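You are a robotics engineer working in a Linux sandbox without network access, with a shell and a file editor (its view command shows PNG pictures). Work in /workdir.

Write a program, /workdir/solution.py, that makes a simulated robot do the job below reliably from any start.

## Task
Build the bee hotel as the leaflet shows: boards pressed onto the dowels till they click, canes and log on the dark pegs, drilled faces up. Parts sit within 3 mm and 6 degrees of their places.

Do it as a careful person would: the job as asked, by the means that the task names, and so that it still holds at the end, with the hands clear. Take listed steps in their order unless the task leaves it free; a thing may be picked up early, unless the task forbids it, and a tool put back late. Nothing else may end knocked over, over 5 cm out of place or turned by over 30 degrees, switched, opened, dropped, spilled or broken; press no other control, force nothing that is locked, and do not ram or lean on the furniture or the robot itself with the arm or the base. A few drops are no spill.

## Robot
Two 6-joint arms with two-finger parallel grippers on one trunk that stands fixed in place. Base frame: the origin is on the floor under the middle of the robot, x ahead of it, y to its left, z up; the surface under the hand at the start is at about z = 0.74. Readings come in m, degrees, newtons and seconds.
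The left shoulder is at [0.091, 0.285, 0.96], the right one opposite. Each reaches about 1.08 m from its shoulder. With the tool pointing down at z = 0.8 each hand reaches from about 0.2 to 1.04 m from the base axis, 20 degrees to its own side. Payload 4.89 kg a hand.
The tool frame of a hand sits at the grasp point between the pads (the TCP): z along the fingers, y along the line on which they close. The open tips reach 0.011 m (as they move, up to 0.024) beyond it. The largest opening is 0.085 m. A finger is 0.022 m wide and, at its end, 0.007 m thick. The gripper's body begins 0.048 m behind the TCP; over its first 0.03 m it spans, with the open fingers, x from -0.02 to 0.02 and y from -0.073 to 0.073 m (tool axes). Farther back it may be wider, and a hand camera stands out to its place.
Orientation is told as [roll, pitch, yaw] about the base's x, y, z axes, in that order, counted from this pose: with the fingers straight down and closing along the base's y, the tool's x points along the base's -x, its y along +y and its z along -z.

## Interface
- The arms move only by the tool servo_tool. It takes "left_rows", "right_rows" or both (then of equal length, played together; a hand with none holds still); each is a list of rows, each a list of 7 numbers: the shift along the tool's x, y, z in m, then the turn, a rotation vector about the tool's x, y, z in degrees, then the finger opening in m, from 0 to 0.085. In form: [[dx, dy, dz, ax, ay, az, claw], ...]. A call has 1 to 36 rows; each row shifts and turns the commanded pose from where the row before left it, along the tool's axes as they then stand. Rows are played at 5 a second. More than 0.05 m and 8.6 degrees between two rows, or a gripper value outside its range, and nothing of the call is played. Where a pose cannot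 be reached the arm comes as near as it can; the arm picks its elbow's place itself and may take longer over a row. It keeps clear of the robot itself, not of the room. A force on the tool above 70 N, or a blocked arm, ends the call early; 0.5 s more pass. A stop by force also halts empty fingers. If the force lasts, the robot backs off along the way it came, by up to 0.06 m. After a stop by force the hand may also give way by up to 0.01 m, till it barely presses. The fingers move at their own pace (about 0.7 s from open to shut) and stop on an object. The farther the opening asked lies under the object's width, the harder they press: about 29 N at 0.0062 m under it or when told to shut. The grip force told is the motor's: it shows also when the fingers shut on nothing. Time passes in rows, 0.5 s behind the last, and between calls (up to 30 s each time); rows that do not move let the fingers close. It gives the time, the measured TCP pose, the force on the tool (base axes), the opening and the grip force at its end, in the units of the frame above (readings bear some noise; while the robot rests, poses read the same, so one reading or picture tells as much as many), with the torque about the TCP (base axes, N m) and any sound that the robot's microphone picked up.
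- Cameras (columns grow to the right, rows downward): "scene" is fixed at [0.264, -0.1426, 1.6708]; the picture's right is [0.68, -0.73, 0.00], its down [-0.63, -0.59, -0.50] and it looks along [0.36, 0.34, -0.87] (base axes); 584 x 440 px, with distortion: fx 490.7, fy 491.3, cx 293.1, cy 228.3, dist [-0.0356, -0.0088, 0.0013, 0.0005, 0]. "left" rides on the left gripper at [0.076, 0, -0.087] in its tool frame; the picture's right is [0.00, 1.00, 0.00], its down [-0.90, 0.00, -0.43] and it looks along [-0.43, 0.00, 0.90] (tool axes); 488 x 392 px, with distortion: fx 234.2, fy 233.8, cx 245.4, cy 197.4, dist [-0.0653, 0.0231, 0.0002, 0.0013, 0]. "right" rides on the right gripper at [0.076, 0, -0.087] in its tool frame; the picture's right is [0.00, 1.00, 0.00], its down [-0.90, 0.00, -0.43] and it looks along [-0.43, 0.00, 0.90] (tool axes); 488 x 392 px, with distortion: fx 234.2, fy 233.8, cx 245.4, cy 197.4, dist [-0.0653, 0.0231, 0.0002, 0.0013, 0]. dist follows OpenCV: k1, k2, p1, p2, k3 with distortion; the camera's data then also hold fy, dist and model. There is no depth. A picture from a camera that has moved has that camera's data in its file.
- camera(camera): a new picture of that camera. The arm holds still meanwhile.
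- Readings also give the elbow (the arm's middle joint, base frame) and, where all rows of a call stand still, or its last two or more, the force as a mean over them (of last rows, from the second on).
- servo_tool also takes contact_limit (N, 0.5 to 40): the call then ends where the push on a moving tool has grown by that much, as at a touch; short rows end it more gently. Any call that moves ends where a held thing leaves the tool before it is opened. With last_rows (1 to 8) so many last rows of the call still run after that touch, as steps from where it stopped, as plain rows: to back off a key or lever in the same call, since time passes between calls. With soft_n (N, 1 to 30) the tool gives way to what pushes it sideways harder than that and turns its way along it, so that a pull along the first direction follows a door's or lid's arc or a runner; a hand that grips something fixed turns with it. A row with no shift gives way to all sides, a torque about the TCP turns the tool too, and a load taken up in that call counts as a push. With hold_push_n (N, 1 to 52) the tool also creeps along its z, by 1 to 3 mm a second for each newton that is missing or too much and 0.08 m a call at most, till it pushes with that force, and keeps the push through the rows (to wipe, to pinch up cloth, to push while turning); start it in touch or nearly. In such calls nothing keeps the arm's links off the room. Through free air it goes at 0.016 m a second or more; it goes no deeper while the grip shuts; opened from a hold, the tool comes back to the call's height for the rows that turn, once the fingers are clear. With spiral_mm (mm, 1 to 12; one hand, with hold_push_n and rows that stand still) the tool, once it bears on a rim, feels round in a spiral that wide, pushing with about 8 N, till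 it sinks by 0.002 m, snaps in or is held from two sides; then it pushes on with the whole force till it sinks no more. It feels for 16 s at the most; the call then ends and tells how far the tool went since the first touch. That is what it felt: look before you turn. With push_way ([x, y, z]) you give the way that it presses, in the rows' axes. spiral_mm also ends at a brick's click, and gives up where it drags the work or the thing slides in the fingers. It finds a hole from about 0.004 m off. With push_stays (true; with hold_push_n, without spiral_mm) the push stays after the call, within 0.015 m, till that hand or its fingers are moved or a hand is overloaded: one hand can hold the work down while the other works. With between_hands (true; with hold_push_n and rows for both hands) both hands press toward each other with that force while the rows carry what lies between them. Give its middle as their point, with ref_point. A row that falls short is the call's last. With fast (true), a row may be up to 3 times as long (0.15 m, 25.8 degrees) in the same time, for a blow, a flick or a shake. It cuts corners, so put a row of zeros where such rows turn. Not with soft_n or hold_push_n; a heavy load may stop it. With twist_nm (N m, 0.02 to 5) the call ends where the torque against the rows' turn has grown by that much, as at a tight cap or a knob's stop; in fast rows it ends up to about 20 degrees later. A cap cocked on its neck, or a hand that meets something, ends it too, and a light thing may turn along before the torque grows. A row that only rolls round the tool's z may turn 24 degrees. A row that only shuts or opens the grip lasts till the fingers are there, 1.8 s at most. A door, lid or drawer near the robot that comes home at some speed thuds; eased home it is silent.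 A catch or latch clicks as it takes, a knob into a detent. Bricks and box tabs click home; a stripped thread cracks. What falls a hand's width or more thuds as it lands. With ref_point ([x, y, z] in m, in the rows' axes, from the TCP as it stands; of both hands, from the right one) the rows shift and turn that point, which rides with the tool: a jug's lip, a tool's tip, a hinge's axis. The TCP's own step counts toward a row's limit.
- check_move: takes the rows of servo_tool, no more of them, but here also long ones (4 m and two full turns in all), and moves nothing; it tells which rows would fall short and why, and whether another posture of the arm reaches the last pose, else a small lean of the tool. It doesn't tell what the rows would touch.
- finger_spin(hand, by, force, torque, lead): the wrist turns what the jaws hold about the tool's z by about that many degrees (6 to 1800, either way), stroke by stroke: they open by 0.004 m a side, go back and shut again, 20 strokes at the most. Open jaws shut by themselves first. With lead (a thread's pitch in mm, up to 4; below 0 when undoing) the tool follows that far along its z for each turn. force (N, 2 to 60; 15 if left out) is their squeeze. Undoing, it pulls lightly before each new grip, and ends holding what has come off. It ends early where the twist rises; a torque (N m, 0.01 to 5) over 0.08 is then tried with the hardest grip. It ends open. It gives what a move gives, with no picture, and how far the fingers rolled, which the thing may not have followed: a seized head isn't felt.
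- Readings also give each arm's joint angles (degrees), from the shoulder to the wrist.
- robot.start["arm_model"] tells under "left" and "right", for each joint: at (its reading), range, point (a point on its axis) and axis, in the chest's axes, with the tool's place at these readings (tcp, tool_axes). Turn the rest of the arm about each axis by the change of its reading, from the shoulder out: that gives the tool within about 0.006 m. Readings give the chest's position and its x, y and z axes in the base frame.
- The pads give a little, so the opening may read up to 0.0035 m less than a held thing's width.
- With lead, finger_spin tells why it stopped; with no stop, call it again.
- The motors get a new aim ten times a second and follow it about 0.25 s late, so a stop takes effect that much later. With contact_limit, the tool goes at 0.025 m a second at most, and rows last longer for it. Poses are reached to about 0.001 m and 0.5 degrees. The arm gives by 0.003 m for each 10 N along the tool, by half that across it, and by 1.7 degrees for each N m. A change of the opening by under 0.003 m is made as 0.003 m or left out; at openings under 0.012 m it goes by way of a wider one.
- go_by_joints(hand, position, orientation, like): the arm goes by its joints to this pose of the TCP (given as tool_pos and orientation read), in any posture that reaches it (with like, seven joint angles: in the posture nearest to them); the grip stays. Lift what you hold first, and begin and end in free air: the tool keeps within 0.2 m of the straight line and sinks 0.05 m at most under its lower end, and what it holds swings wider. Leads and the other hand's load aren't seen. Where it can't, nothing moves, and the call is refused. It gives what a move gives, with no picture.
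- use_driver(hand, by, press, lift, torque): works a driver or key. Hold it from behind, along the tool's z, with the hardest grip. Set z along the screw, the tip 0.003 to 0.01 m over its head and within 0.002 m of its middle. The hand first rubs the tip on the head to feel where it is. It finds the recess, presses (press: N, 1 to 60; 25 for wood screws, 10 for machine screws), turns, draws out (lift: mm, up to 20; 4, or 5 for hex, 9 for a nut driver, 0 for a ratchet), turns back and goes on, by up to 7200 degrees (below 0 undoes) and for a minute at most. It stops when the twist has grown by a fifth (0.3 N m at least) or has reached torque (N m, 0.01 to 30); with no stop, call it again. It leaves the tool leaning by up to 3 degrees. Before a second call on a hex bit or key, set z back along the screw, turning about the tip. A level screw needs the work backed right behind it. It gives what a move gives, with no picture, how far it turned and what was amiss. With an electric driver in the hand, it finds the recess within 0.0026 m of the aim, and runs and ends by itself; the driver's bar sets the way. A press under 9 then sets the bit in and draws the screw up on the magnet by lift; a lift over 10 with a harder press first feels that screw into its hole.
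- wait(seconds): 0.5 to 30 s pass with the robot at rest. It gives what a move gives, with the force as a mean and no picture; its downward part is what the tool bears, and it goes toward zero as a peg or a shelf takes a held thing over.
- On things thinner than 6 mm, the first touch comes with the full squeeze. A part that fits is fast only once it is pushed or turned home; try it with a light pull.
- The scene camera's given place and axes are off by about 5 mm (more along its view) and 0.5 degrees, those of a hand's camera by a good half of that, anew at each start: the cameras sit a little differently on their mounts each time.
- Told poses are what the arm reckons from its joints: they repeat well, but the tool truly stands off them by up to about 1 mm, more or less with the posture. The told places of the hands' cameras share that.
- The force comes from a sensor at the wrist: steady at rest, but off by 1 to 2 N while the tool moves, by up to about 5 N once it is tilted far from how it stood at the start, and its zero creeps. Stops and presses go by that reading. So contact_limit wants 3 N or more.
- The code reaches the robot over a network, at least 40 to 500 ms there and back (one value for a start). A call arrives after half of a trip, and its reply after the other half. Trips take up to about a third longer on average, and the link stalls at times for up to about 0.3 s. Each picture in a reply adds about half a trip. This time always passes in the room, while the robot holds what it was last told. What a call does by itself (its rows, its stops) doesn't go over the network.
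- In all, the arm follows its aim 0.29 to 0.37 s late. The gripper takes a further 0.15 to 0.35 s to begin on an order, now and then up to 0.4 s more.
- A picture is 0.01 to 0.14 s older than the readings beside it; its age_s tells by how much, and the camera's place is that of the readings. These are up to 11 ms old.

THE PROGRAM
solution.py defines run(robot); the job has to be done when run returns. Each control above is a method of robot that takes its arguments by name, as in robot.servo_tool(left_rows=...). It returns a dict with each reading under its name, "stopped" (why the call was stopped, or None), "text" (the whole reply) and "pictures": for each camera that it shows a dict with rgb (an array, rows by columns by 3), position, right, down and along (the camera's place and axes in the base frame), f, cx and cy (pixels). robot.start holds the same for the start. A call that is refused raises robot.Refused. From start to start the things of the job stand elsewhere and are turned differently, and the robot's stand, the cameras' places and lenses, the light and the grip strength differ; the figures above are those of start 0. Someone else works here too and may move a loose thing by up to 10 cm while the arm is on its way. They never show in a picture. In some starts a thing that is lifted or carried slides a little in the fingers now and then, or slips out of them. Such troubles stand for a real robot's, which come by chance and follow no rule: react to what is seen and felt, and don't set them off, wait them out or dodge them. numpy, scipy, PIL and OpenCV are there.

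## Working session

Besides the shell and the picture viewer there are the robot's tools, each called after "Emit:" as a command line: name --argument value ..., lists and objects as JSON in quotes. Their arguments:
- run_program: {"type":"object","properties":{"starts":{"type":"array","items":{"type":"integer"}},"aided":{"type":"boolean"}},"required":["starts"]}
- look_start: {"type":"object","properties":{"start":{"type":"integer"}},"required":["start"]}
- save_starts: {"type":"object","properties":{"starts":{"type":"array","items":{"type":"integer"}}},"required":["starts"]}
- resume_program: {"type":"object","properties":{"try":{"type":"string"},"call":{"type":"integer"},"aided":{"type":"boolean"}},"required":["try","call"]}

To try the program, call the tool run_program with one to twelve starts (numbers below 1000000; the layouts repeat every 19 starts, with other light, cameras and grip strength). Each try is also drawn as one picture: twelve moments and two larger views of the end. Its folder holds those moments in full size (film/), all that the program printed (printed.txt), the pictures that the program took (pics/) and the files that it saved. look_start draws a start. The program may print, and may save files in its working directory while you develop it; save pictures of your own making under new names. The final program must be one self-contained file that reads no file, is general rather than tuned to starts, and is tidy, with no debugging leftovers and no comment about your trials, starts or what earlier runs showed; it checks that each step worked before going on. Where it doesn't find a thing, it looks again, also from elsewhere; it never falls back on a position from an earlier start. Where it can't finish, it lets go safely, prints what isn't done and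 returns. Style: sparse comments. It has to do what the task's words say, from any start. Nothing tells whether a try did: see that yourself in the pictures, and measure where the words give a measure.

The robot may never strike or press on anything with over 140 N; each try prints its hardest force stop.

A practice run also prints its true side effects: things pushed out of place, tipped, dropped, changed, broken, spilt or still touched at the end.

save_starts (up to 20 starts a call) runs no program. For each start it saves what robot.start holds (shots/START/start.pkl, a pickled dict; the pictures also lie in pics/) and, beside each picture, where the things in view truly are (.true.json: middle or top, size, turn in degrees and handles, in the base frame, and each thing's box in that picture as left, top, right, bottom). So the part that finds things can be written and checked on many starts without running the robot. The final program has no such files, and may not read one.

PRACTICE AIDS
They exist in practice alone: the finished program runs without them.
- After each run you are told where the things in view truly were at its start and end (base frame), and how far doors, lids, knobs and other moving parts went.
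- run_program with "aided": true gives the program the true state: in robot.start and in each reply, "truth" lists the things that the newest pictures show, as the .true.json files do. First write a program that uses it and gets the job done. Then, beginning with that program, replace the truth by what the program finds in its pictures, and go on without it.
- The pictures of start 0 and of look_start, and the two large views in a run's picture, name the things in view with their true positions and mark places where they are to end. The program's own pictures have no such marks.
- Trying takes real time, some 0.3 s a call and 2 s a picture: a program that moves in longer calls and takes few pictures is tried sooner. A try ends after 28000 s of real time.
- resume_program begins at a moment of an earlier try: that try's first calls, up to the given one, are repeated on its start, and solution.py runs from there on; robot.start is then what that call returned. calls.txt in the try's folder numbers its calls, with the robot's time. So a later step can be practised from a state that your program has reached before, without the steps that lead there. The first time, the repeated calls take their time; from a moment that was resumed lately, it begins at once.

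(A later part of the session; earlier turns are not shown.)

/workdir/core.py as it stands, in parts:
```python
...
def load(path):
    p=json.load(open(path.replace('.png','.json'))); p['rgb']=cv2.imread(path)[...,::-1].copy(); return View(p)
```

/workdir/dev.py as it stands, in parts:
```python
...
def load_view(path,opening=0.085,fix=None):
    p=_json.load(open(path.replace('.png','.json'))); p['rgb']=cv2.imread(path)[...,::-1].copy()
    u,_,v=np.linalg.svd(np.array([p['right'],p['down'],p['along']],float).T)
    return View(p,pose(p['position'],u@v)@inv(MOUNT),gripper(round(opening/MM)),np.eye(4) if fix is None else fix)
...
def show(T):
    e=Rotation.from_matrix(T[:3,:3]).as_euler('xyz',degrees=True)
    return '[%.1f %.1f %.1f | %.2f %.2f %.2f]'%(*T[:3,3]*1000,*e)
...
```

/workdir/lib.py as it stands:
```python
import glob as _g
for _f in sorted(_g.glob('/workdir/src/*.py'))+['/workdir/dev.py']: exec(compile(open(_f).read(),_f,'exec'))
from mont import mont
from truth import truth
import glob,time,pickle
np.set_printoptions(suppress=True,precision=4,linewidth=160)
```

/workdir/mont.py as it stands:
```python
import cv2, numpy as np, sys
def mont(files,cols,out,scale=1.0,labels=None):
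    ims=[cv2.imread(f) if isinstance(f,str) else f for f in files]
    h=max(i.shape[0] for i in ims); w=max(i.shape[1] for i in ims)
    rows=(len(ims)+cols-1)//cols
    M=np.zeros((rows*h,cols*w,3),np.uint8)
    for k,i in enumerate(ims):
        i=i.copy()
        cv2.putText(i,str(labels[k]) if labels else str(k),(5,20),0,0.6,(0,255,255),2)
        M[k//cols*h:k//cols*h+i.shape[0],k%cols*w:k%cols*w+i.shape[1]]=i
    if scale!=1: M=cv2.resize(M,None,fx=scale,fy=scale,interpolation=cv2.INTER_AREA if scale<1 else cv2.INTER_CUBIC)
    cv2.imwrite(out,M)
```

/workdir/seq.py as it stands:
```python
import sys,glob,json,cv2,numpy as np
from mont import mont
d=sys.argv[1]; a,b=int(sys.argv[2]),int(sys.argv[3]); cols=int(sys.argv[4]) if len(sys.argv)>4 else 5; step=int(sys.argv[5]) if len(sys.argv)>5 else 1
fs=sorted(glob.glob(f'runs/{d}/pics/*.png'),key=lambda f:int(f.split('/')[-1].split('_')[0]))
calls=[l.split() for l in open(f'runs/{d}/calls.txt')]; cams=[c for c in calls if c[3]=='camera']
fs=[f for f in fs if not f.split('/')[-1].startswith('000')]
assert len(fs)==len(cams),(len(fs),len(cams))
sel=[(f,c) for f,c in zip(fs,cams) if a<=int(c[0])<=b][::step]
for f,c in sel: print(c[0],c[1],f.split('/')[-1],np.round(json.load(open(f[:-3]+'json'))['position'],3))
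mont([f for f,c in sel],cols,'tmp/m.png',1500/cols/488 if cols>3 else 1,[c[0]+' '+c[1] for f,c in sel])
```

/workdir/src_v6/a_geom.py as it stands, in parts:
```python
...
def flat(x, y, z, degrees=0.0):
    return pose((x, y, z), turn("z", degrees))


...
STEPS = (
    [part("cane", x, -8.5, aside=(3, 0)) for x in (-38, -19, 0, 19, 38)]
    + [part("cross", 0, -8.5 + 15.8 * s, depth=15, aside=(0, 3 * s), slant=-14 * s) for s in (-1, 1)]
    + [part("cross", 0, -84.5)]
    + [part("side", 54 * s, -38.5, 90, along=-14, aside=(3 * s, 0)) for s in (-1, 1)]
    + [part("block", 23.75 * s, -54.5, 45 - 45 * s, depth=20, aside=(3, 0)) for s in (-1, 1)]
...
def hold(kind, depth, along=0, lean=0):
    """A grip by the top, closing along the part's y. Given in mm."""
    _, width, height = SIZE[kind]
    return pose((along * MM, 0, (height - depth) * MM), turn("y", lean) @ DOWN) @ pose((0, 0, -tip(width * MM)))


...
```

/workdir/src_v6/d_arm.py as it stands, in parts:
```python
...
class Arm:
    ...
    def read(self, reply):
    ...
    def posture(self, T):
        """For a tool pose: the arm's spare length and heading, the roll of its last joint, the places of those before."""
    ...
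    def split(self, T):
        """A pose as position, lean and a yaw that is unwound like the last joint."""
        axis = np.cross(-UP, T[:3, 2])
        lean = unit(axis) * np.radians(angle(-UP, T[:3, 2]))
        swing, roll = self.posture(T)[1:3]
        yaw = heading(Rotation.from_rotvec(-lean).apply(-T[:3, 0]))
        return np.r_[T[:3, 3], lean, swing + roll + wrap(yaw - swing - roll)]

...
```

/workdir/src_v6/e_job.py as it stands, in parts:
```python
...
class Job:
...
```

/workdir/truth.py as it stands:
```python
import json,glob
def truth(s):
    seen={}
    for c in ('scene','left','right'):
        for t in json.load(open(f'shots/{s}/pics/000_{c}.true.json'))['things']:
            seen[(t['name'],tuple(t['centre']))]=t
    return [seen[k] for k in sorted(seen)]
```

```bash
cd /workdir && export OMP_NUM_THREADS=1 OPENBLAS_NUM_THREADS=1 && python3 seq.py 042_start1014 410 530 5
```

```text
414 701.4 457_left.png [0.627 0.164 0.982]
417 706.1 460_left.png [ 0.508 -0.07   0.969]
425 720.5 469_left.png [0.612 0.003 1.044]
428 724.8 472_left.png [0.543 0.159 1.045]
432 730.6 476_left.png [0.546 0.158 1.003]
451 762.1 496_left.png [0.677 0.136 1.044]
460 784.2 505_left.png [0.739 0.363 0.96 ]
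463 789.1 508_left.png [0.592 0.32  0.973]
466 793.8 511_left.png [0.547 0.182 0.973]
469 798.7 515_left.png [0.638 0.06  0.961]
472 804.5 518_left.png [0.614 0.222 0.969]
480 819.6 526_left.png [0.671 0.107 1.045]
483 824.3 529_left.png [0.545 0.16  1.045]
486 832.5 532_left.png [0.562 0.317 1.079]
489 836.4 535_left.png [0.549 0.294 1.08 ]
492 840.4 539_left.png [0.552 0.268 1.079]
497 848.2 544_left.png [0.632 0.305 1.045]
506 868.9 553_left.png [0.728 0.49  0.959]
509 873.8 556_left.png [0.591 0.421 0.973]
512 878.5 559_left.png [0.571 0.277 0.973]
515 883.5 562_left.png [0.684 0.173 0.96 ]
518 889.0 566_left.png [0.633 0.304 0.968]
526 903.3 574_left.png [0.686 0.182 1.045]
529 907.6 577_left.png [0.546 0.159 1.045]
```

View /workdir/tmp/m.png

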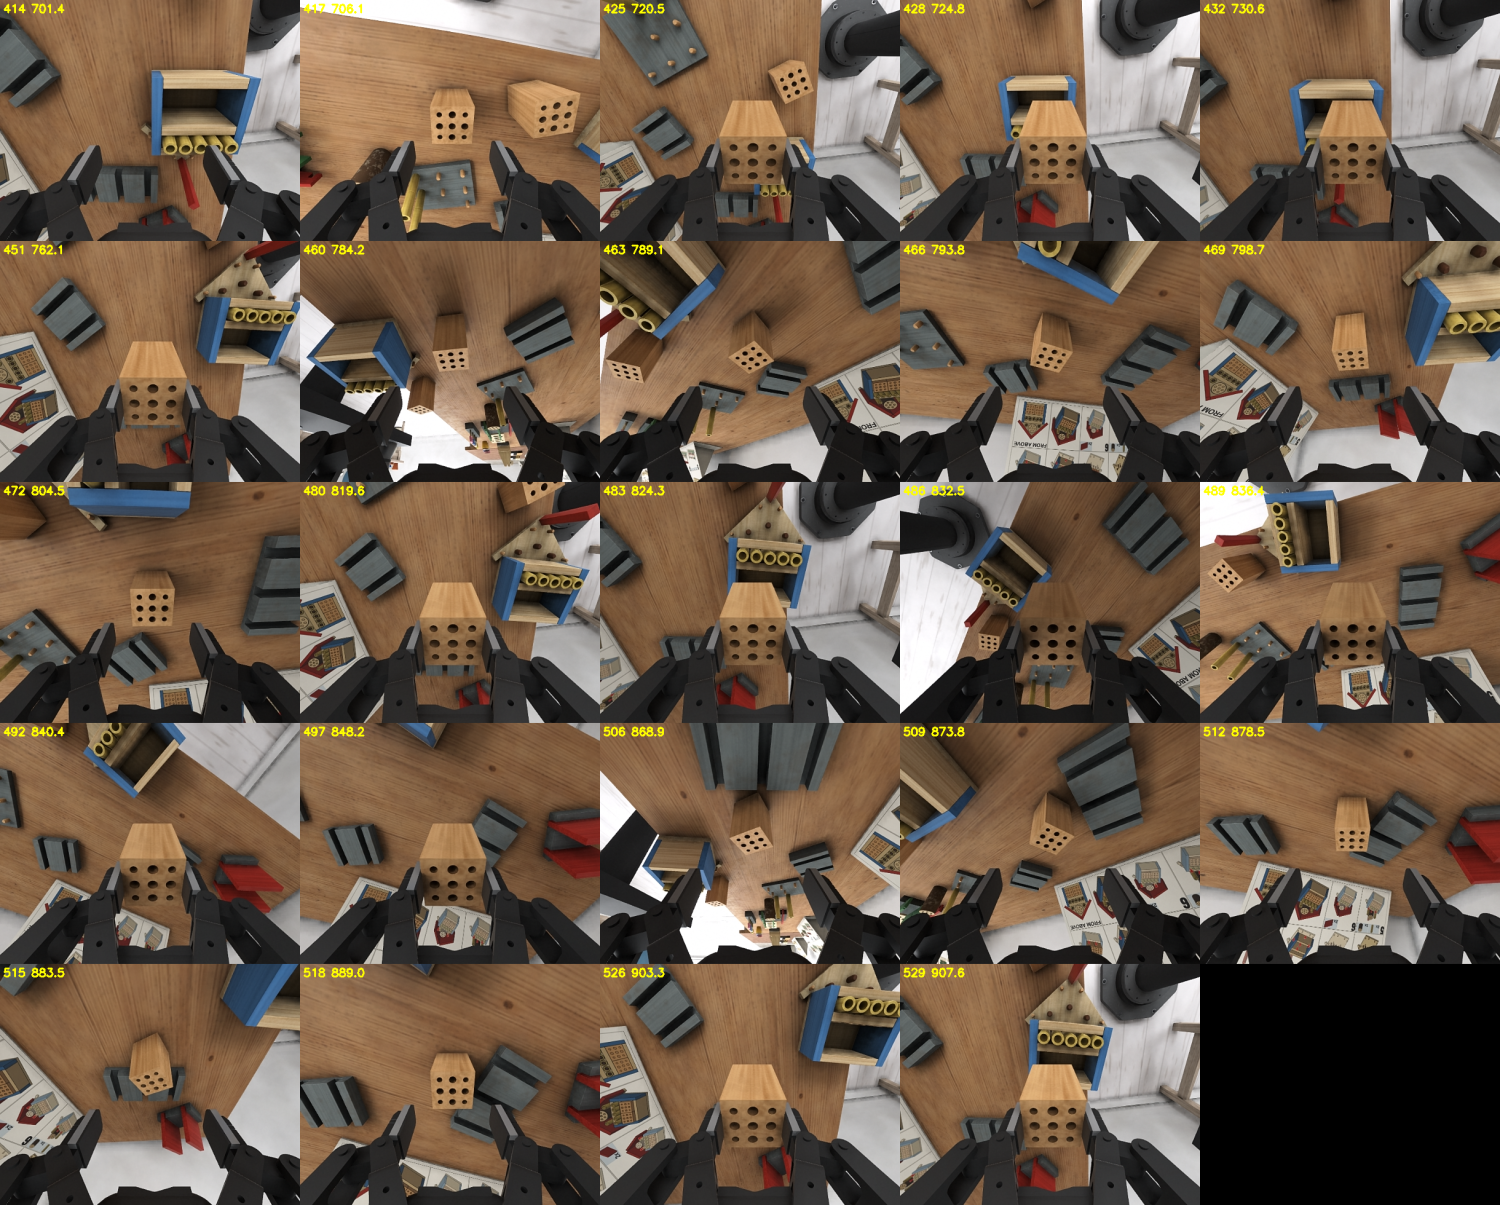

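```bash
cd /workdir && sed -n 428,452p runs/042_start1014/calls.txt; ls runs/042_start1014/film; cat dev.py | head -80; cat build.sh
```

```text
428 724.8 s camera
429 726.9 s servo_tool
430 729.3 s servo_tool
431 730.5 s wait
432 730.6 s camera
433 738.0 s servo_tool
434 738.9 s servo_tool
435 739.9 s servo_tool
436 740.8 s servo_tool
437 741.8 s servo_tool
438 742.8 s servo_tool
439 743.7 s servo_tool
440 744.7 s servo_tool
441 745.6 s servo_tool
442 746.6 s servo_tool
443 747.7 s servo_tool
444 754.3 s servo_tool
445 755.5 s servo_tool
446 757.1 s servo_tool
447 758.2 s servo_tool
448 758.8 s check_move
449 760.8 s servo_tool
450 762.0 s wait
451 762.1 s camera
452 763.8 s servo_tool
00_0s.png
01_37s.png
02_94s.png
03_192s.png
04_267s.png
05_369s.png
06_519s.png
07_714s.png
08_938s.png
09_1163s.png
10_1358s.png
11_1530s.png
import json as _json, warnings as _w; _w.simplefilter('ignore',UserWarning)
def load_view(path,opening=0.085,fix=None):
    p=_json.load(open(path.replace('.png','.json'))); p['rgb']=cv2.imread(path)[...,::-1].copy()
    u,_,v=np.linalg.svd(np.array([p['right'],p['down'],p['along']],float).T)
    return View(p,pose(p['position'],u@v)@inv(MOUNT),gripper(round(opening/MM)),np.eye(4) if fix is None else fix)
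def pack(v):
    return dict(rgb=v.rgb.astype(np.uint8),f=v.focal[0],fy=v.focal[1],cx=v.centre[0],cy=v.centre[1],dist=v.dist,tool=v.tool,fix=v.fix.copy())
def unpack(p,opening=85): return View(p,p['tool'],gripper(opening),p['fix'])
def from_truth(t):
    kind=[k for k in SHAPES if k in t['name']][0]
    c=t['centre']
    if kind=='back': return Thing(kind,flat(c[0],c[1],TABLE+PLATE,t['yaw']))
    return Thing(kind,flat(c[0],c[1],t['foot_top_z'][0],t['yaw']+(90 if kind=='side' else 0)),0.772 if kind in DOWEL_SPAN else t['foot_top_z'][0])
def overlay(view,things,scale=2,others=None,crop=None):
    im=cv2.resize(view.rgb.astype(np.uint8)[...,::-1],None,fx=scale,fy=scale,interpolation=cv2.INTER_CUBIC)
    for t in things:
        P,D=view.edges(t.shape,t.T,[(o.shape,o.T) for o in (others or things) if o is not t],t.floor)
        if len(P):
            for p in (view.project(apply(t.T,P))+.5)*scale: cv2.circle(im,(int(p[0]),int(p[1])),scale//4,(255,255,0),-1)
    if crop: im=im[crop[1]*scale:crop[3]*scale,crop[0]*scale:crop[2]*scale]
    return im
def show(T):
    e=Rotation.from_matrix(T[:3,:3]).as_euler('xyz',degrees=True)
    return '[%.1f %.1f %.1f | %.2f %.2f %.2f]'%(*T[:3,3]*1000,*e)
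def tshow(T):
    v=twist(T); return '[%.2f %.2f %.2f | %.2f %.2f %.2f]'%(*v[:3]*1000,*np.degrees(v[3:]))
_LOG=None
def note(*a):
    print(*[round(x,3) if isinstance(x,(float,np.floating)) else x for x in a],file=_LOG,flush=True)
def log_reply(arm,reply):
    extra=[l[:110].replace('the force on the tool changed by as much as was asked; the commanded pose now lies on the r','touch') for l in reply['text'].split('\n') if l and not l.startswith(('left','right','clock','chest'))]
    if extra: note('      >',reply.get('clock'),arm.name,extra)

import pickle as _pickle, os as _os, time as _time
RESUME=None
class Spy:
    calls=0; truth=None
    def __init__(s,r): global _LOG; _LOG=open('log.txt','w'); Spy.tl=open('truth.jsonl','w'); s._r=r; s.start=r.start; s.Refused=r.Refused
    def __getattr__(s,n):
        f=getattr(s._r,n)
        def g(**k):
            Spy.calls+=1; o=f(**k)
            if n=='camera':
                Spy.truth=o.get('truth'); Spy.pic=Spy.calls
                if Spy.truth: Spy.tl.write(_json.dumps(dict(call=Spy.calls,clock=o.get('clock'),position=list(map(float,o['pictures'][k['camera']]['position'])),truth=Spy.truth),default=lambda x:np.asarray(x).tolist())+'\n'); Spy.tl.flush()
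            return o
        return g
def true_load(arm,thing):
    if not Spy.truth: return ''
    c=[t for t in Spy.truth if thing.kind in t['name']]
    if not c: return ''
    t=min(c,key=lambda t:np.linalg.norm(t['centre']-thing.middle))
    d=(t['centre']-thing.middle)@thing.T[:3,:3]*1000
    return 'true %s tilt %s'%(np.round(d,1),t['tilt']) if np.linalg.norm(d)<40 else ''
def checkpoint(job):
    b=job.bench
    st=dict(calls=Spy.calls,hotel=job.hotel.T,n=len(job.built),loose=[(t.kind,t.T,t.floor) for t in job.loose],racks=[(t.kind,t.T) for t in job.racks],bench=(b.rooms.astype(np.float16),b.heights.astype(np.float16),b.front,b.end),fix=(job.left.fix,job.right.fix),claw=job.left.claw)
    import gzip
    _pickle.dump(st,gzip.open('state_%02d.pkl'%len(job.built),'wb')); note('checkpoint',len(job.built),'call',Spy.calls,STEPS[len(job.built)].kind,'cpu %.0f'%_time.process_time())
    if len(job.built)>=STOPAT: raise SystemExit('stop')
def restore(job):
    if not RESUME: return
    import gzip
    st=_pickle.load(gzip.open(RESUME,'rb')); Spy.calls=st['calls']
    job.built=list(STEPS[:st['n']]); sh=SHAPES['back']
    for s in job.built: sh=sh.joined(SHAPES[s.kind],s.place)
    job.hotel=Thing('back',st['hotel'],shape=sh); job.loose=[Thing(*t[:3]) for t in st['loose']]; job.racks=[Thing(*t) for t in st['racks']]
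    b=job.bench=Bench.__new__(Bench); b.rooms,b.heights,b.front,b.end=st['bench']; b.rooms=b.rooms.astype(np.float32); b.heights=b.heights.astype(np.float32); b.cells=grid(BENCH,TABLE,CELL)
    b.cells=b.cells[:,:b.rooms.shape[1]]
    job.left.fix[:],job.right.fix[:]=st['fix']; job.left.claw=st['claw']

MAXTROUBLE=99; STOPAT=99
def stop_here():
    global MAXTROUBLE
    MAXTROUBLE-=1
    if MAXTROUBLE<0: raise SystemExit('too many troubles')
#!/bin/bash
cd /workdir; cat src/*.py "$@" > solution.py
```

View /workdir/runs/042_start1018/film.png

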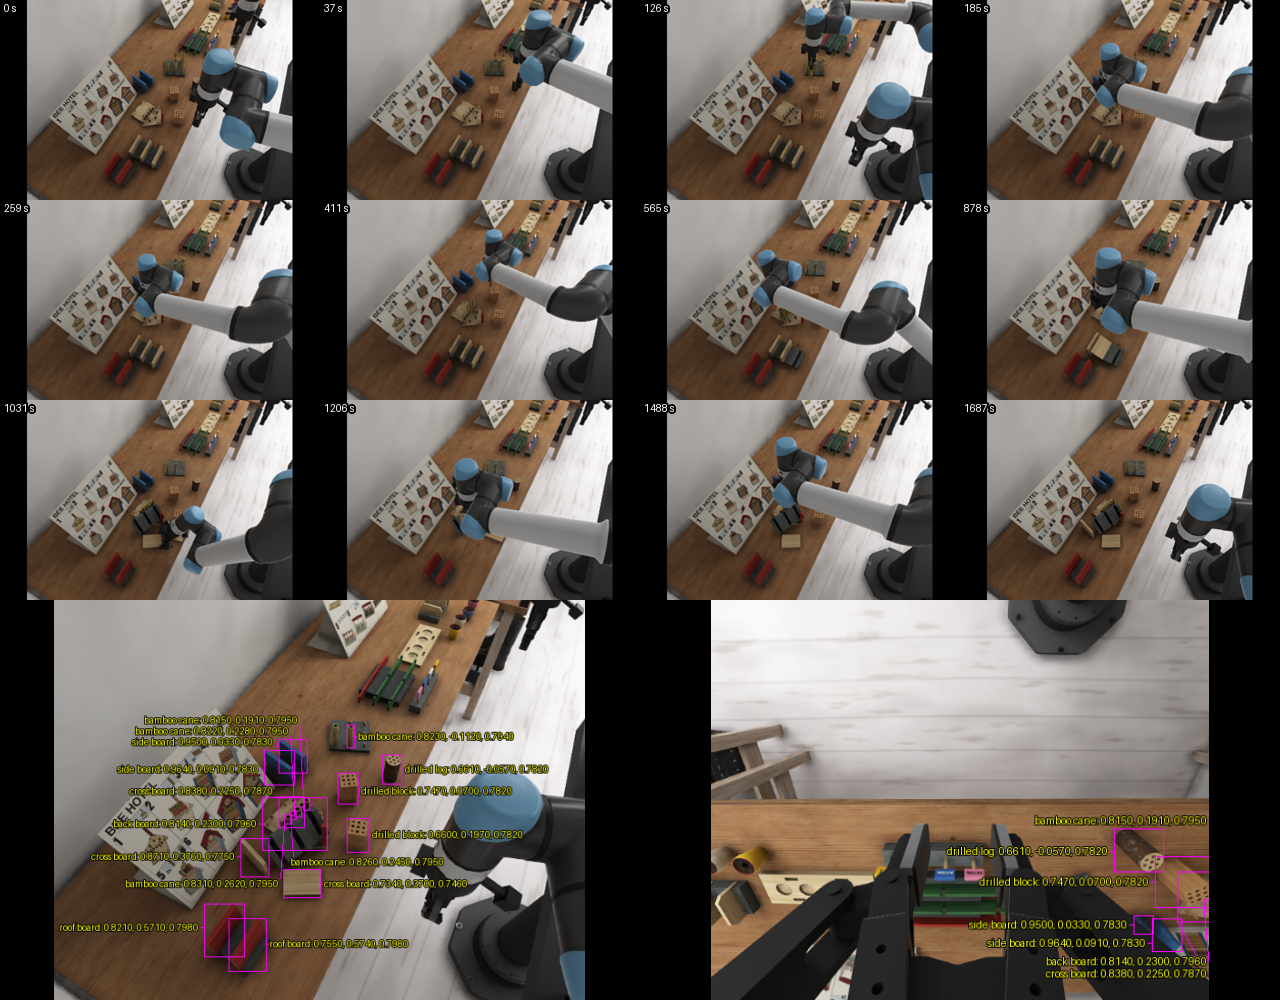

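View /workdir/runs/042_start1022/film.png

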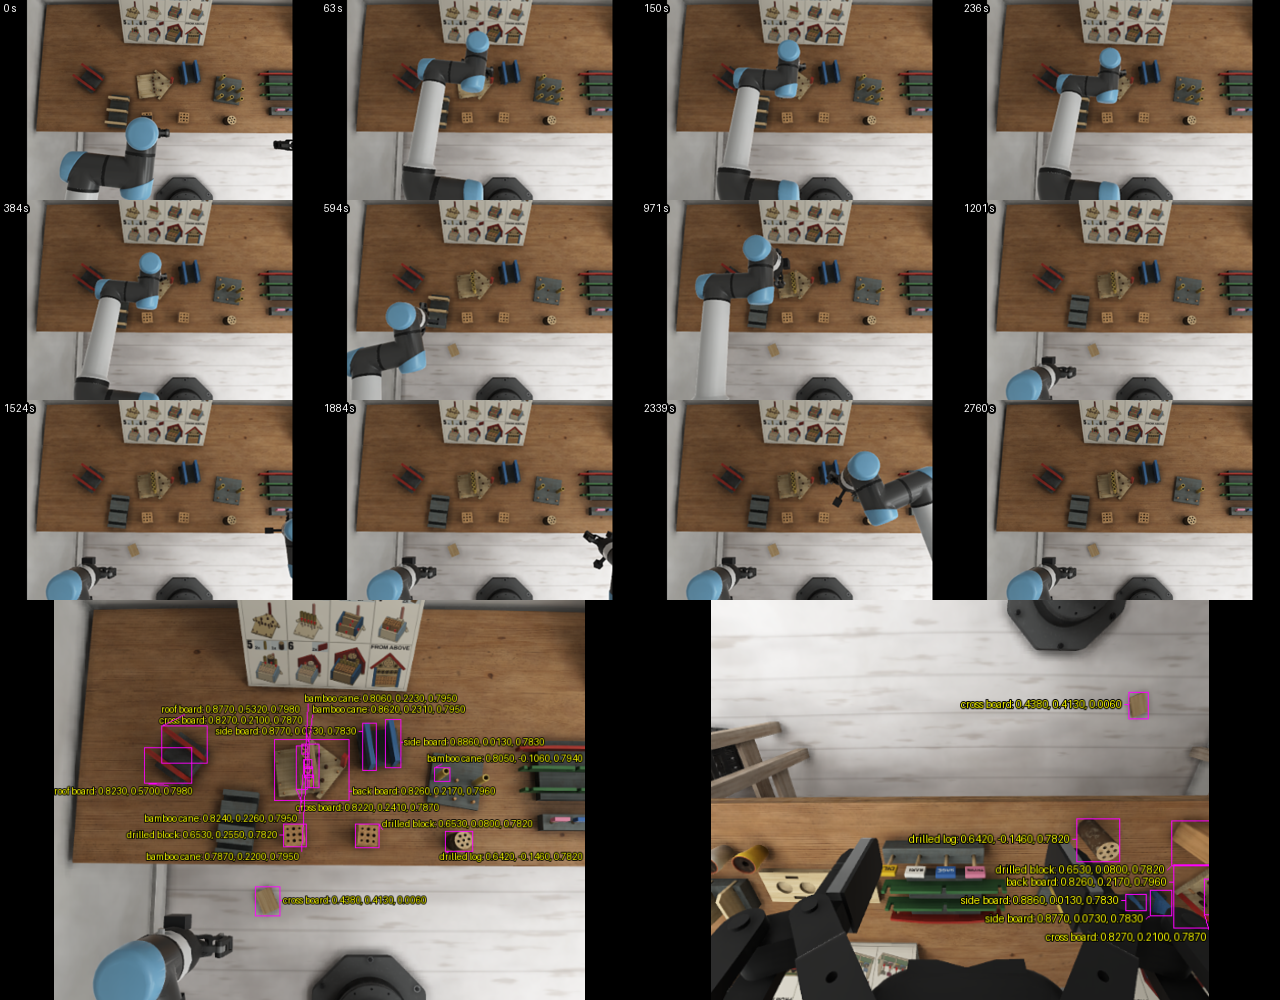

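```bash
cd /workdir && export OMP_NUM_THREADS=1 OPENBLAS_NUM_THREADS=1 && awk '$2>565' runs/042_start1018/calls.txt | head -1;  awk '$2>1040' runs/042_start1018/calls.txt | head -1; python3 seq.py 042_start1018 345 560 6 | awk '{printf "%s(%s) ",$1,$2}'
```

```text
305 565.3 s servo_tool
604 1041.0 s servo_tool
346(636.9) 349(663.4) 352(668.2) 355(672.7) 358(677.5) 468(732.6) 471(737.4) 474(742.0) 477(746.7) 488(787.8) 491(793.0) 494(796.5) 497(801.3) 500(822.6) 503(827.3) 506(831.9) 509(836.6) 512(841.8) 515(848.0) 523(863.9) 526(869.9) 529(874.2) 532(879.0) 535(901.7) 538(906.6) 541(911.2) 544(916.1) 547(920.2) 556(934.4) 559(938.4) 
```

View /workdir/tmp/m.png

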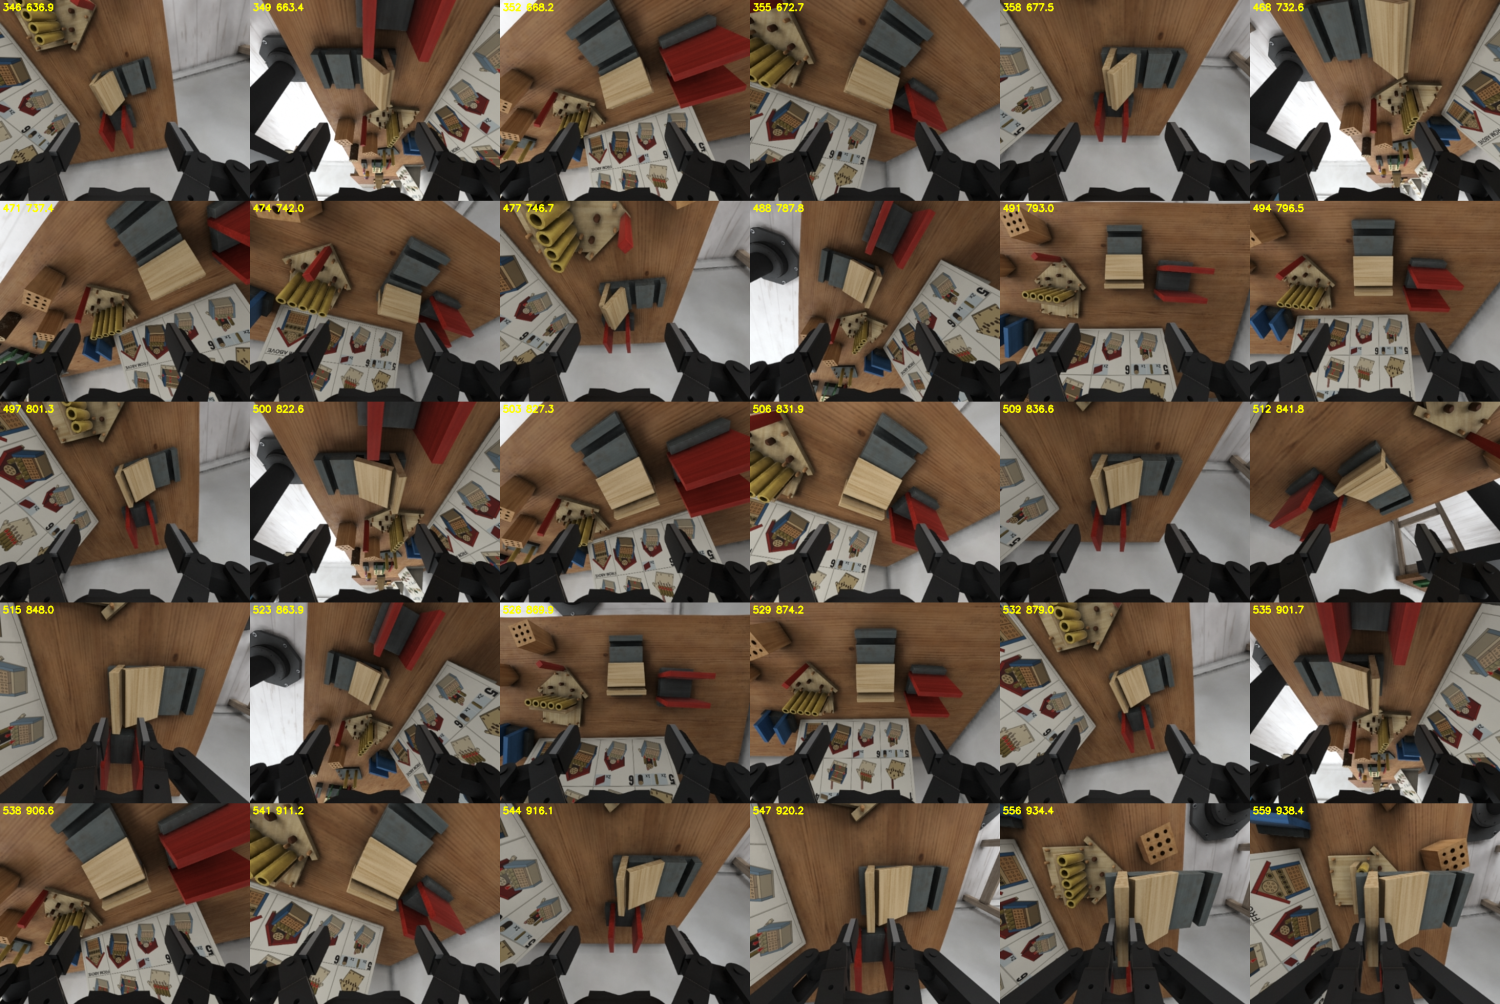

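```bash
cd /workdir && export OMP_NUM_THREADS=1 OPENBLAS_NUM_THREADS=1 && python3 seq.py 042_start1022 255 325 5 | cut -c1-70; awk '$2>500 && $2<600' runs/042_start1022/calls.txt | tr '\n' ';'; cat > t70.py <<'E'
exec(open('lib.py').read())
class R: pass
r=R(); r.start=pickle.load(open(sorted(glob.glob('shots/*/start.pkl'))[0],'rb'))
j=Job(r); a=j.left
for yaw in (-2,-1,0,1,2):
    Th=flat(0.626,0.206,0.752,yaw); s=STEPS[10]
    print(yaw,[round(a.posture(Th@s.place@flat(0,0,0,k)@hold('block',20)).roll,1) for k in (0,180)])
E
python3 t70.py
```

```text
267 490.2 303_left.png [0.731 0.216 0.982]
271 499.4 307_right.png [ 0.727 -0.184  0.981]
280 512.7 317_right.png [0.709 0.003 1.04 ]
290 535.7 328_left.png [0.705 0.024 0.968]
298 548.5 336_left.png [0.631 0.104 1.04 ]
301 552.5 339_left.png [0.707 0.212 1.038]
305 560.4 343_left.png [0.709 0.212 0.942]
317 575.8 356_left.png [0.712 0.212 0.982]
320 580.7 359_left.png [0.619 0.334 0.969]
272 500.4 s servo_tool;273 503.7 s servo_tool;274 505.2 s servo_tool;275 506.8 s servo_tool;276 508.5 s servo_tool;277 508.9 s check_move;278 511.5 s servo_tool;279 512.6 s wait;280 512.7 s camera;281 514.2 s servo_tool;282 519.0 s servo_tool;283 521.8 s servo_tool;284 523.3 s servo_tool;285 525.1 s servo_tool;286 526.3 s servo_tool;287 530.5 s servo_tool;288 534.5 s servo_tool;289 535.6 s wait;290 535.7 s camera;291 536.7 s servo_tool;292 540.4 s servo_tool;293 542.2 s servo_tool;294 543.8 s servo_tool;295 545.5 s servo_tool;296 547.3 s servo_tool;297 548.4 s wait;298 548.5 s camera;299 551.3 s servo_tool;300 552.4 s wait;301 552.5 s camera;302 554.4 s servo_tool;303 559.2 s servo_tool;304 560.3 s wait;305 560.4 s camera;306 562.2 s servo_tool;307 563.1 s servo_tool;308 564.1 s servo_tool;309 565.0 s servo_tool;310 566.0 s servo_tool;311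 567.0 s servo_tool;312 569.4 s servo_tool;313 571.0 s servo_tool;314 572.7 s servo_tool;315 574.6 s servo_tool;316 575.7 s wait;317 575.8 s camera;318 579.5 s servo_tool;319 580.6 s wait;320 580.7 s camera;321 581.8 s servo_tool;322 585.3 s servo_tool;323 587.0 s servo_tool;324 588.6 s servo_tool;325 590.2 s servo_tool;326 591.8 s servo_tool;327 593.9 s servo_tool;328 599.5 s servo_tool;-2 [np.float64(101.5), np.float64(-78.5)]
-1 [np.float64(102.5), np.float64(-77.5)]
0 [np.float64(103.6), np.float64(-76.4)]
1 [np.float64(104.6), np.float64(-75.4)]
2 [np.float64(105.6), np.float64(-74.4)]
```

View /workdir/tmp/m.png

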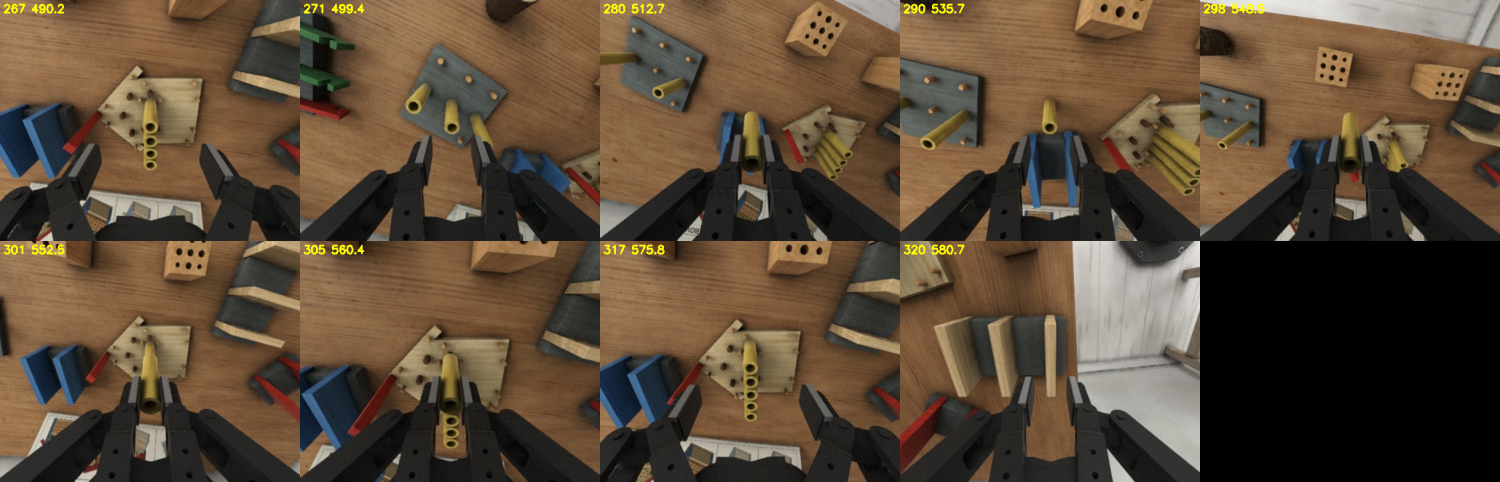

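```bash
cd /workdir && export OMP_NUM_THREADS=1 OPENBLAS_NUM_THREADS=1 && cat > t70.py <<'E'
exec(open('lib.py').read())
class R: pass
r=R(); r.start=pickle.load(open(sorted(glob.glob('shots/*/start.pkl'))[0],'rb'))
j=Job(r); a=j.left
for f in ('469','472','476','496'):
    v=load_view(f'runs/042_start1014/pics/{f}_left.png'); print(f,show(v.tool),round(a.posture(v.tool).roll,1))
E
python3 t70.py; cat drop.py; cat tmp/x.py; cat lg.sh; sed -n '/^def run/,$p' src/e_job.py; grep -c "#dev" src/*.py
```

```text
469 [621.7 78.0 957.1 | -179.95 -0.01 -97.68] 101.9
472 [553.5 234.1 957.9 | -179.95 -0.02 -97.68] 88.2
476 [555.6 232.9 916.1 | -179.94 -0.03 -97.18] 88.8
496 [690.0 210.7 956.8 | 179.84 0.21 -100.11] 86.7

class Drop:
    due=None; clock=0; done=set(); rng=None; job=None
DROPS=None; ORDER=None; CHANCE=1.0
_read,_play,_seize,_init=Arm.read,Arm.play,Arm.seize,Job.__init__
def _i(self,robot):
    if ORDER:
        first=[STEPS[k] for k in ORDER]; STEPS[:]=first+[s for k,s in enumerate(STEPS) if k not in ORDER]
    _init(self,robot); Drop.job=self
    Drop.seed=int(abs(robot.start['left_tool_pos'][0]*1e4)+robot.start['pictures']['left']['f']*1000)
Job.__init__=_i
def _r(self,reply):
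    Drop.clock=reply.get('clock',Drop.clock); _read(self,reply)
Arm.read=_r
def _s(self,kind,grip,T):
    n=len(Drop.job.built); Drop.due=None
    if n not in Drop.done and (DROPS is None or n in DROPS):
        Drop.done.add(n); rng=np.random.default_rng([Drop.seed,n])
        if rng.random()<CHANCE: Drop.due=rng.uniform(0.8,8); Drop.t0=None
    _seize(self,kind,grip,T)
Arm.seize=_s
def _p(self,rows,**options):
    if self.load and Drop.due is not None:
        if Drop.t0 is None: Drop.t0=Drop.clock
        k=max(int((Drop.t0+Drop.due-Drop.clock)/0.2)-2,0)
        if k<len(rows):
            Drop.due=None; kind=self.load.kind; wide=min(self.opening+0.008,OPEN); self.load=None
            self.read(self.robot.servo_tool(**{self.name+'_rows':[[*map(float,r),0.0 if i<k else wide] for i,r in enumerate(list(rows)[:k+3])]}))
            self.grip(wide); self.grip(0); note('DROPPED',kind,show(self.T))
            raise Trouble('let go on purpose')
    return _play(self,rows,**options)
Arm.play=_p

ORDER=[8,15,0,12]; STOPAT=4; MAXTROUBLE=16; DROPS=[]
_pick,_set=Job.pick,Job.set_down
class X: done=set(); fail=False
def _pk(self,grasp):
    n=len(self.built)
    if n in X.done or grasp.arm is not self.left: return _pick(self,grasp)
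    X.done.add(n); rng=np.random.default_rng([Drop.seed,n]); k=grasp.thing.kind
    for _ in range(20):
        odd=hold(k,rng.uniform(8,16),rng.uniform(-35,35)*(k in DOWEL_SPAN),rng.choice([-1,1])*rng.uniform(15,40))
        if np.isfinite(self.cost(grasp.arm,grasp.thing.T@grasp.spin@odd,breadth(k,odd),grasp.thing)): break
    else: return _pick(self,grasp)
    _pick(self,grasp._replace(grip=odd))
    note('ODD',k,tshow(grasp.grip@grasp.arm.load.H))
    grasp.arm.load=grasp.arm.load._replace(H=inv(grasp.grip),grip=grasp.grip); X.fail=rng.random()<0.5
def _sd(self,arm):
    if X.fail: X.fail=False; raise Trouble('set_down fails on purpose')
    return _set(self,arm)
Job.pick,Job.set_down=_pk,_sd
#!/bin/bash
# lg.sh run [from-step] [width]
awk -v s="${2:-0}" '/^checkpoint/{on=($2>=s)} on' /workdir/runs/$1/log.txt | grep -vE '^(candidate|calibrate|stock|hotel|gripped|aligned|felt|load  |pick|press|seated .* 0.[789])|> .*(touch|force on the tool changed|heard: snap|\[.hardest)' | awk '/^stray/{if(k++>0)next} !/^stray/{k=0} 1' | cut -c1-${3:-170}
def run(robot):
    robot = Spy(robot)  #dev
    job = Job(robot)
    restore(job)  #dev
    try:
        job.build()
    except Exception as error:
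        import traceback; traceback.print_exc(); note(traceback.format_exc())  #dev
        print(f"Stopped: {error}. Not built in:", ", ".join(step.kind for step in STEPS[len(job.built):]))
    else:
        print("The bee hotel is built.")
    job.finish()
src/a_geom.py:0
src/b_view.py:0
src/c_detect.py:1
src/d_arm.py:4
src/e_job.py:29
```

```bash
cd /workdir && cat tmp/edit1.py && grep -n "def seize" -A 14 src/d_arm.py && grep -n "def draw_out" -A 22 src/e_job.py && grep -n "def gauge_load" -A 16 src/e_job.py && grep -n "def goal" -A 9 src/e_job.py && grep -n "def fetch" -A 24 src/e_job.py && grep -n "def pick" -A 24 src/e_job.py
```

```text
import re
def sub(f,a,b,n=1):
    s=open(f).read(); assert s.count(a)>=1,(f,a); assert n!=1 or s.count(a)==1,(f,a,s.count(a)); open(f,'w').write(s.replace(a,b))
def between(f,a,b,new):
    s=open(f).read(); i=s.index(a); j=s.index(b,i); open(f,'w').write(s[:i]+new+s[j:])
A,B,C,D,E=['src/'+n for n in ('a_geom.py','b_view.py','c_detect.py','d_arm.py','e_job.py')]
170:    def seize(self, kind, grip, T):
171-        """Shuts on a part that is in that grip with the tool at T, and lifts it."""
172-        width = breadth(kind, grip)
173-        self.grip(0)
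174-        if abs(self.opening - width * MM) > 4 * MM:
175-            raise Trouble(f"the {self.name} hand did not get hold of the {kind}")
176-        self.load = Load(kind, nudge(twist(inv(self.T) @ T) * [1, 0, 1, 0, 1, 0]) @ inv(grip), width, grip)
177-        note("gripped", self.opening * 1000, self.force)  #dev
178-        self.go(raised(self.T, 0.03), pace=0.008)
179-        self.go(self.above(self.T))
180-
181-    def release(self, by):
182-        self.load = None
183-        self.grip(self.opening + by)
184-
401:    def draw_out(self, thing):
402-        """Draws a part that gives no hold a stretch toward the table's edge; there a flat board is taken by its faces."""
403-        way = self.way_out(thing)
404-        lying = thing.kind in DOWEL_SPAN and apply(thing.T, thing.shape.corners)[:, 2].max() < TABLE + 0.014
405-        self.loose.remove(thing)
406-        self.slide(thing, way if lying and len(way) < 11 else way[: np.clip(len(way) - 7, 3, 25 if lying and thing.kind == "roof" else 9)])
407-        for y in self.ledges:
408-            if lying and np.linalg.norm(thing.middle[:2] - (self.bench.front + 0.018, y)) < 5 * MM:
409-                arm, before, T = self.ledges.pop(y)
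410-                note("ledge", arm.name, show(T), true_load(None, thing))  #dev
411-                arm.claw, self.unsure = 0.04, True
412-                self.travel(arm, before)
413-                arm.lower(T)
414-                arm.seize(thing.kind, inv(thing.T) @ T, T)
415-                return self.set_down(arm)
416-        if not self.examine(thing):
417-            raise Trouble(f"the {thing.kind} has not followed the fingers")
418-
419-    def draw_near(self):
420-        """Draws the hotel toward the left arm by what that lacks to reach over all its places."""
421-        arm = self.left
422-        lack = 0.02 - min(arm.posture(flat(*(self.hotel.T @ s.place)[:2, 3], CLEAR) @ hold(s.kind, s.depth)).spare for s in STEPS[len(self.built):])
423-        if lack > 0.012:
205:    def gauge_load(self, step):
206-        """Measures the left hand's load on the way to the hotel, turned as it is to go in, with bare table behind it."""
207-        arm = self.left
208-        T = arm.above(self.goal(step))
209-        eye, foot = (T @ MOUNT)[:3, 3], (T @ arm.load.H)[:3, 3]
210-        behind = eye + (foot - eye) * (eye[2] - TABLE) / (eye[2] - foot[2])
211-        poses = (shifted(T, P - behind) for P in self.bare_spots(behind + (arm.T - T)[:3, 3] * [0.3, 0.3, 0], 0.05))
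212-        self.travel(arm, next((W for W in poses if self.bench.front + 0.07 < W[0, 3] < LANE and arm.reaches(W) and self.clears(arm, W)), T))
213-        arm.gauge(arm.look())
214-        if (SIZE[step.kind][2] * MM - apply(inv(arm.load.H), tip(arm.opening) * UP)[2]) < 7 * MM:
215-            raise Slid(f"the {step.kind} has slid too far in the fingers")
216-
217-    # ------------------------------------------------------------ fetching
218-
219-    def cost(self, arm, T, width, thing=None, slack=18):
220-        """How awkward a grasp pose is; inf where it is out of reach or the hand has no room."""
221-        top, opening = raised(T, 0.135), min(width + slack, 85)
461:    def goal(self, step, height=0.0, aside=0.0, change=np.eye(4)):
462-        """The left tool's pose with its load that high over its place."""
463-        H = self.left.load.H
464-        poses = [self.hotel.T @ pose(aside * step.aside + height * UP) @ change @ step.place @ flat(0, 0, 0, a) @ inv(H) for a in (0, 180)]
465-        if step.along:
466-            return min(poses, key=lambda T: (T[:3, 3] @ self.hotel.T[:3, 1]))
467-        return min(poses, key=lambda T: abs(self.left.posture(T).roll))
468-
469-    def height(self):
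470-        """How high the left hand's load is over the back board."""
440:    def fetch(self, step):
441-        """Gets a part for the step into the left hand, a fallen one first, by way of the table where that is needed."""
442-        for _ in range(2 * TRIES):
443-            things = [t for t in self.loose if t.kind == step.kind]
444-            if not things:
445-                raise Trouble(f"no {step.kind} is to be seen")
446-            fallen = [t for t in things if t in self.fallen]
447-            groups = [fallen] if any(t.gap(self.hotel) < 0.01 for t in fallen) else [fallen, things]
448-            direct, grasps = next((plan for group in groups for plan in self.plans(step, group) if plan[1]), (False, None))
449-            if not grasps:
450-                self.draw_out((fallen + things)[0])
451-                continue
452-            self.unsure = not grasps[0].thing.upright
453-            self.pick(grasps[0])
454-            if direct:
455-                return self.gauge_load(step)
456-            self.set_down(grasps[0].arm)
457-        raise Trouble(f"the {step.kind} could not be brought near")
458-
459-    # ------------------------------------------------------------ building
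460-
461-    def goal(self, step, height=0.0, aside=0.0, change=np.eye(4)):
462-        """The left tool's pose with its load that high over its place."""
463-        H = self.left.load.H
464-        poses = [self.hotel.T @ pose(aside * step.aside + height * UP) @ change @ step.place @ flat(0, 0, 0, a) @ inv(H) for a in (0, 180)]
257:    def pick(self, grasp):
258-        _, arm, thing, spin, grip, slack = grasp
259-        width = breadth(thing.kind, grip)
260-        arm.claw = min((width + slack) * MM, OPEN)
261-        self.missed.append(thing.T @ spin @ grip)
262-        self.travel(arm, arm.above(self.missed[-1] @ pose((0, 0, -0.03))))
263-        self.loose.remove(thing)
264-        if thing.upright:
265-            T, share = refit(thing, [arm.look()], self.things)
266-            note("pick", arm.name, thing.kind, show(T), share, tshow(inv(thing.T) @ T))  #dev
267-            if share < 0.48 or np.linalg.norm(T[:3, 3] - thing.T[:3, 3]) > 0.01:
268-                raise Trouble(f"the {thing.kind} is not where it was")
269-            thing.T = levelled(T, thing.T)
270-        T = thing.T @ spin @ grip
271-        note("grasp", arm.name, thing.kind, show(T @ pose(R=DOWN)), width, grasp.cost)  #dev
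272-        arm.go(arm.above(T @ pose((0, 0, -0.03))))
273-        if angle(T[:3, 2], -UP) > 2:
274-            arm.lower(T @ pose((0, 0, -0.03)))
275-        arm.lower(T)
276-        arm.seize(thing.kind, grip, T)
277-        self.missed.pop()
278-
279-    def free_place(self, arm):
280-        """A pose on the table for the load, from which the left hand can take it in a better grip."""
281-        kind, H, width, grip = arm.load
```

```bash
cd /workdir && python3 - <<'E'
import cv2,glob,numpy as np
calls=[l.split() for l in open('runs/042_start1018/calls.txt')]; cams=[int(c[0]) for c in calls if c[3]=='camera']
fs=sorted([f for f in glob.glob('runs/042_start1018/pics/*.png') if not f.split('/')[-1].startswith('000')],key=lambda f:int(f.split('/')[-1].split('_')[0]))
d=dict(zip(cams,fs))
ims=[cv2.resize(cv2.imread(d[c])[40:260,130:400],None,fx=1.8,fy=1.8,interpolation=cv2.INTER_CUBIC) for c in (349,358,477,500,509,547)]
cv2.imwrite('tmp/m.png',np.vstack([np.hstack(ims[:3]),np.hstack(ims[3:])]))
E
```

```text
(no output)
```

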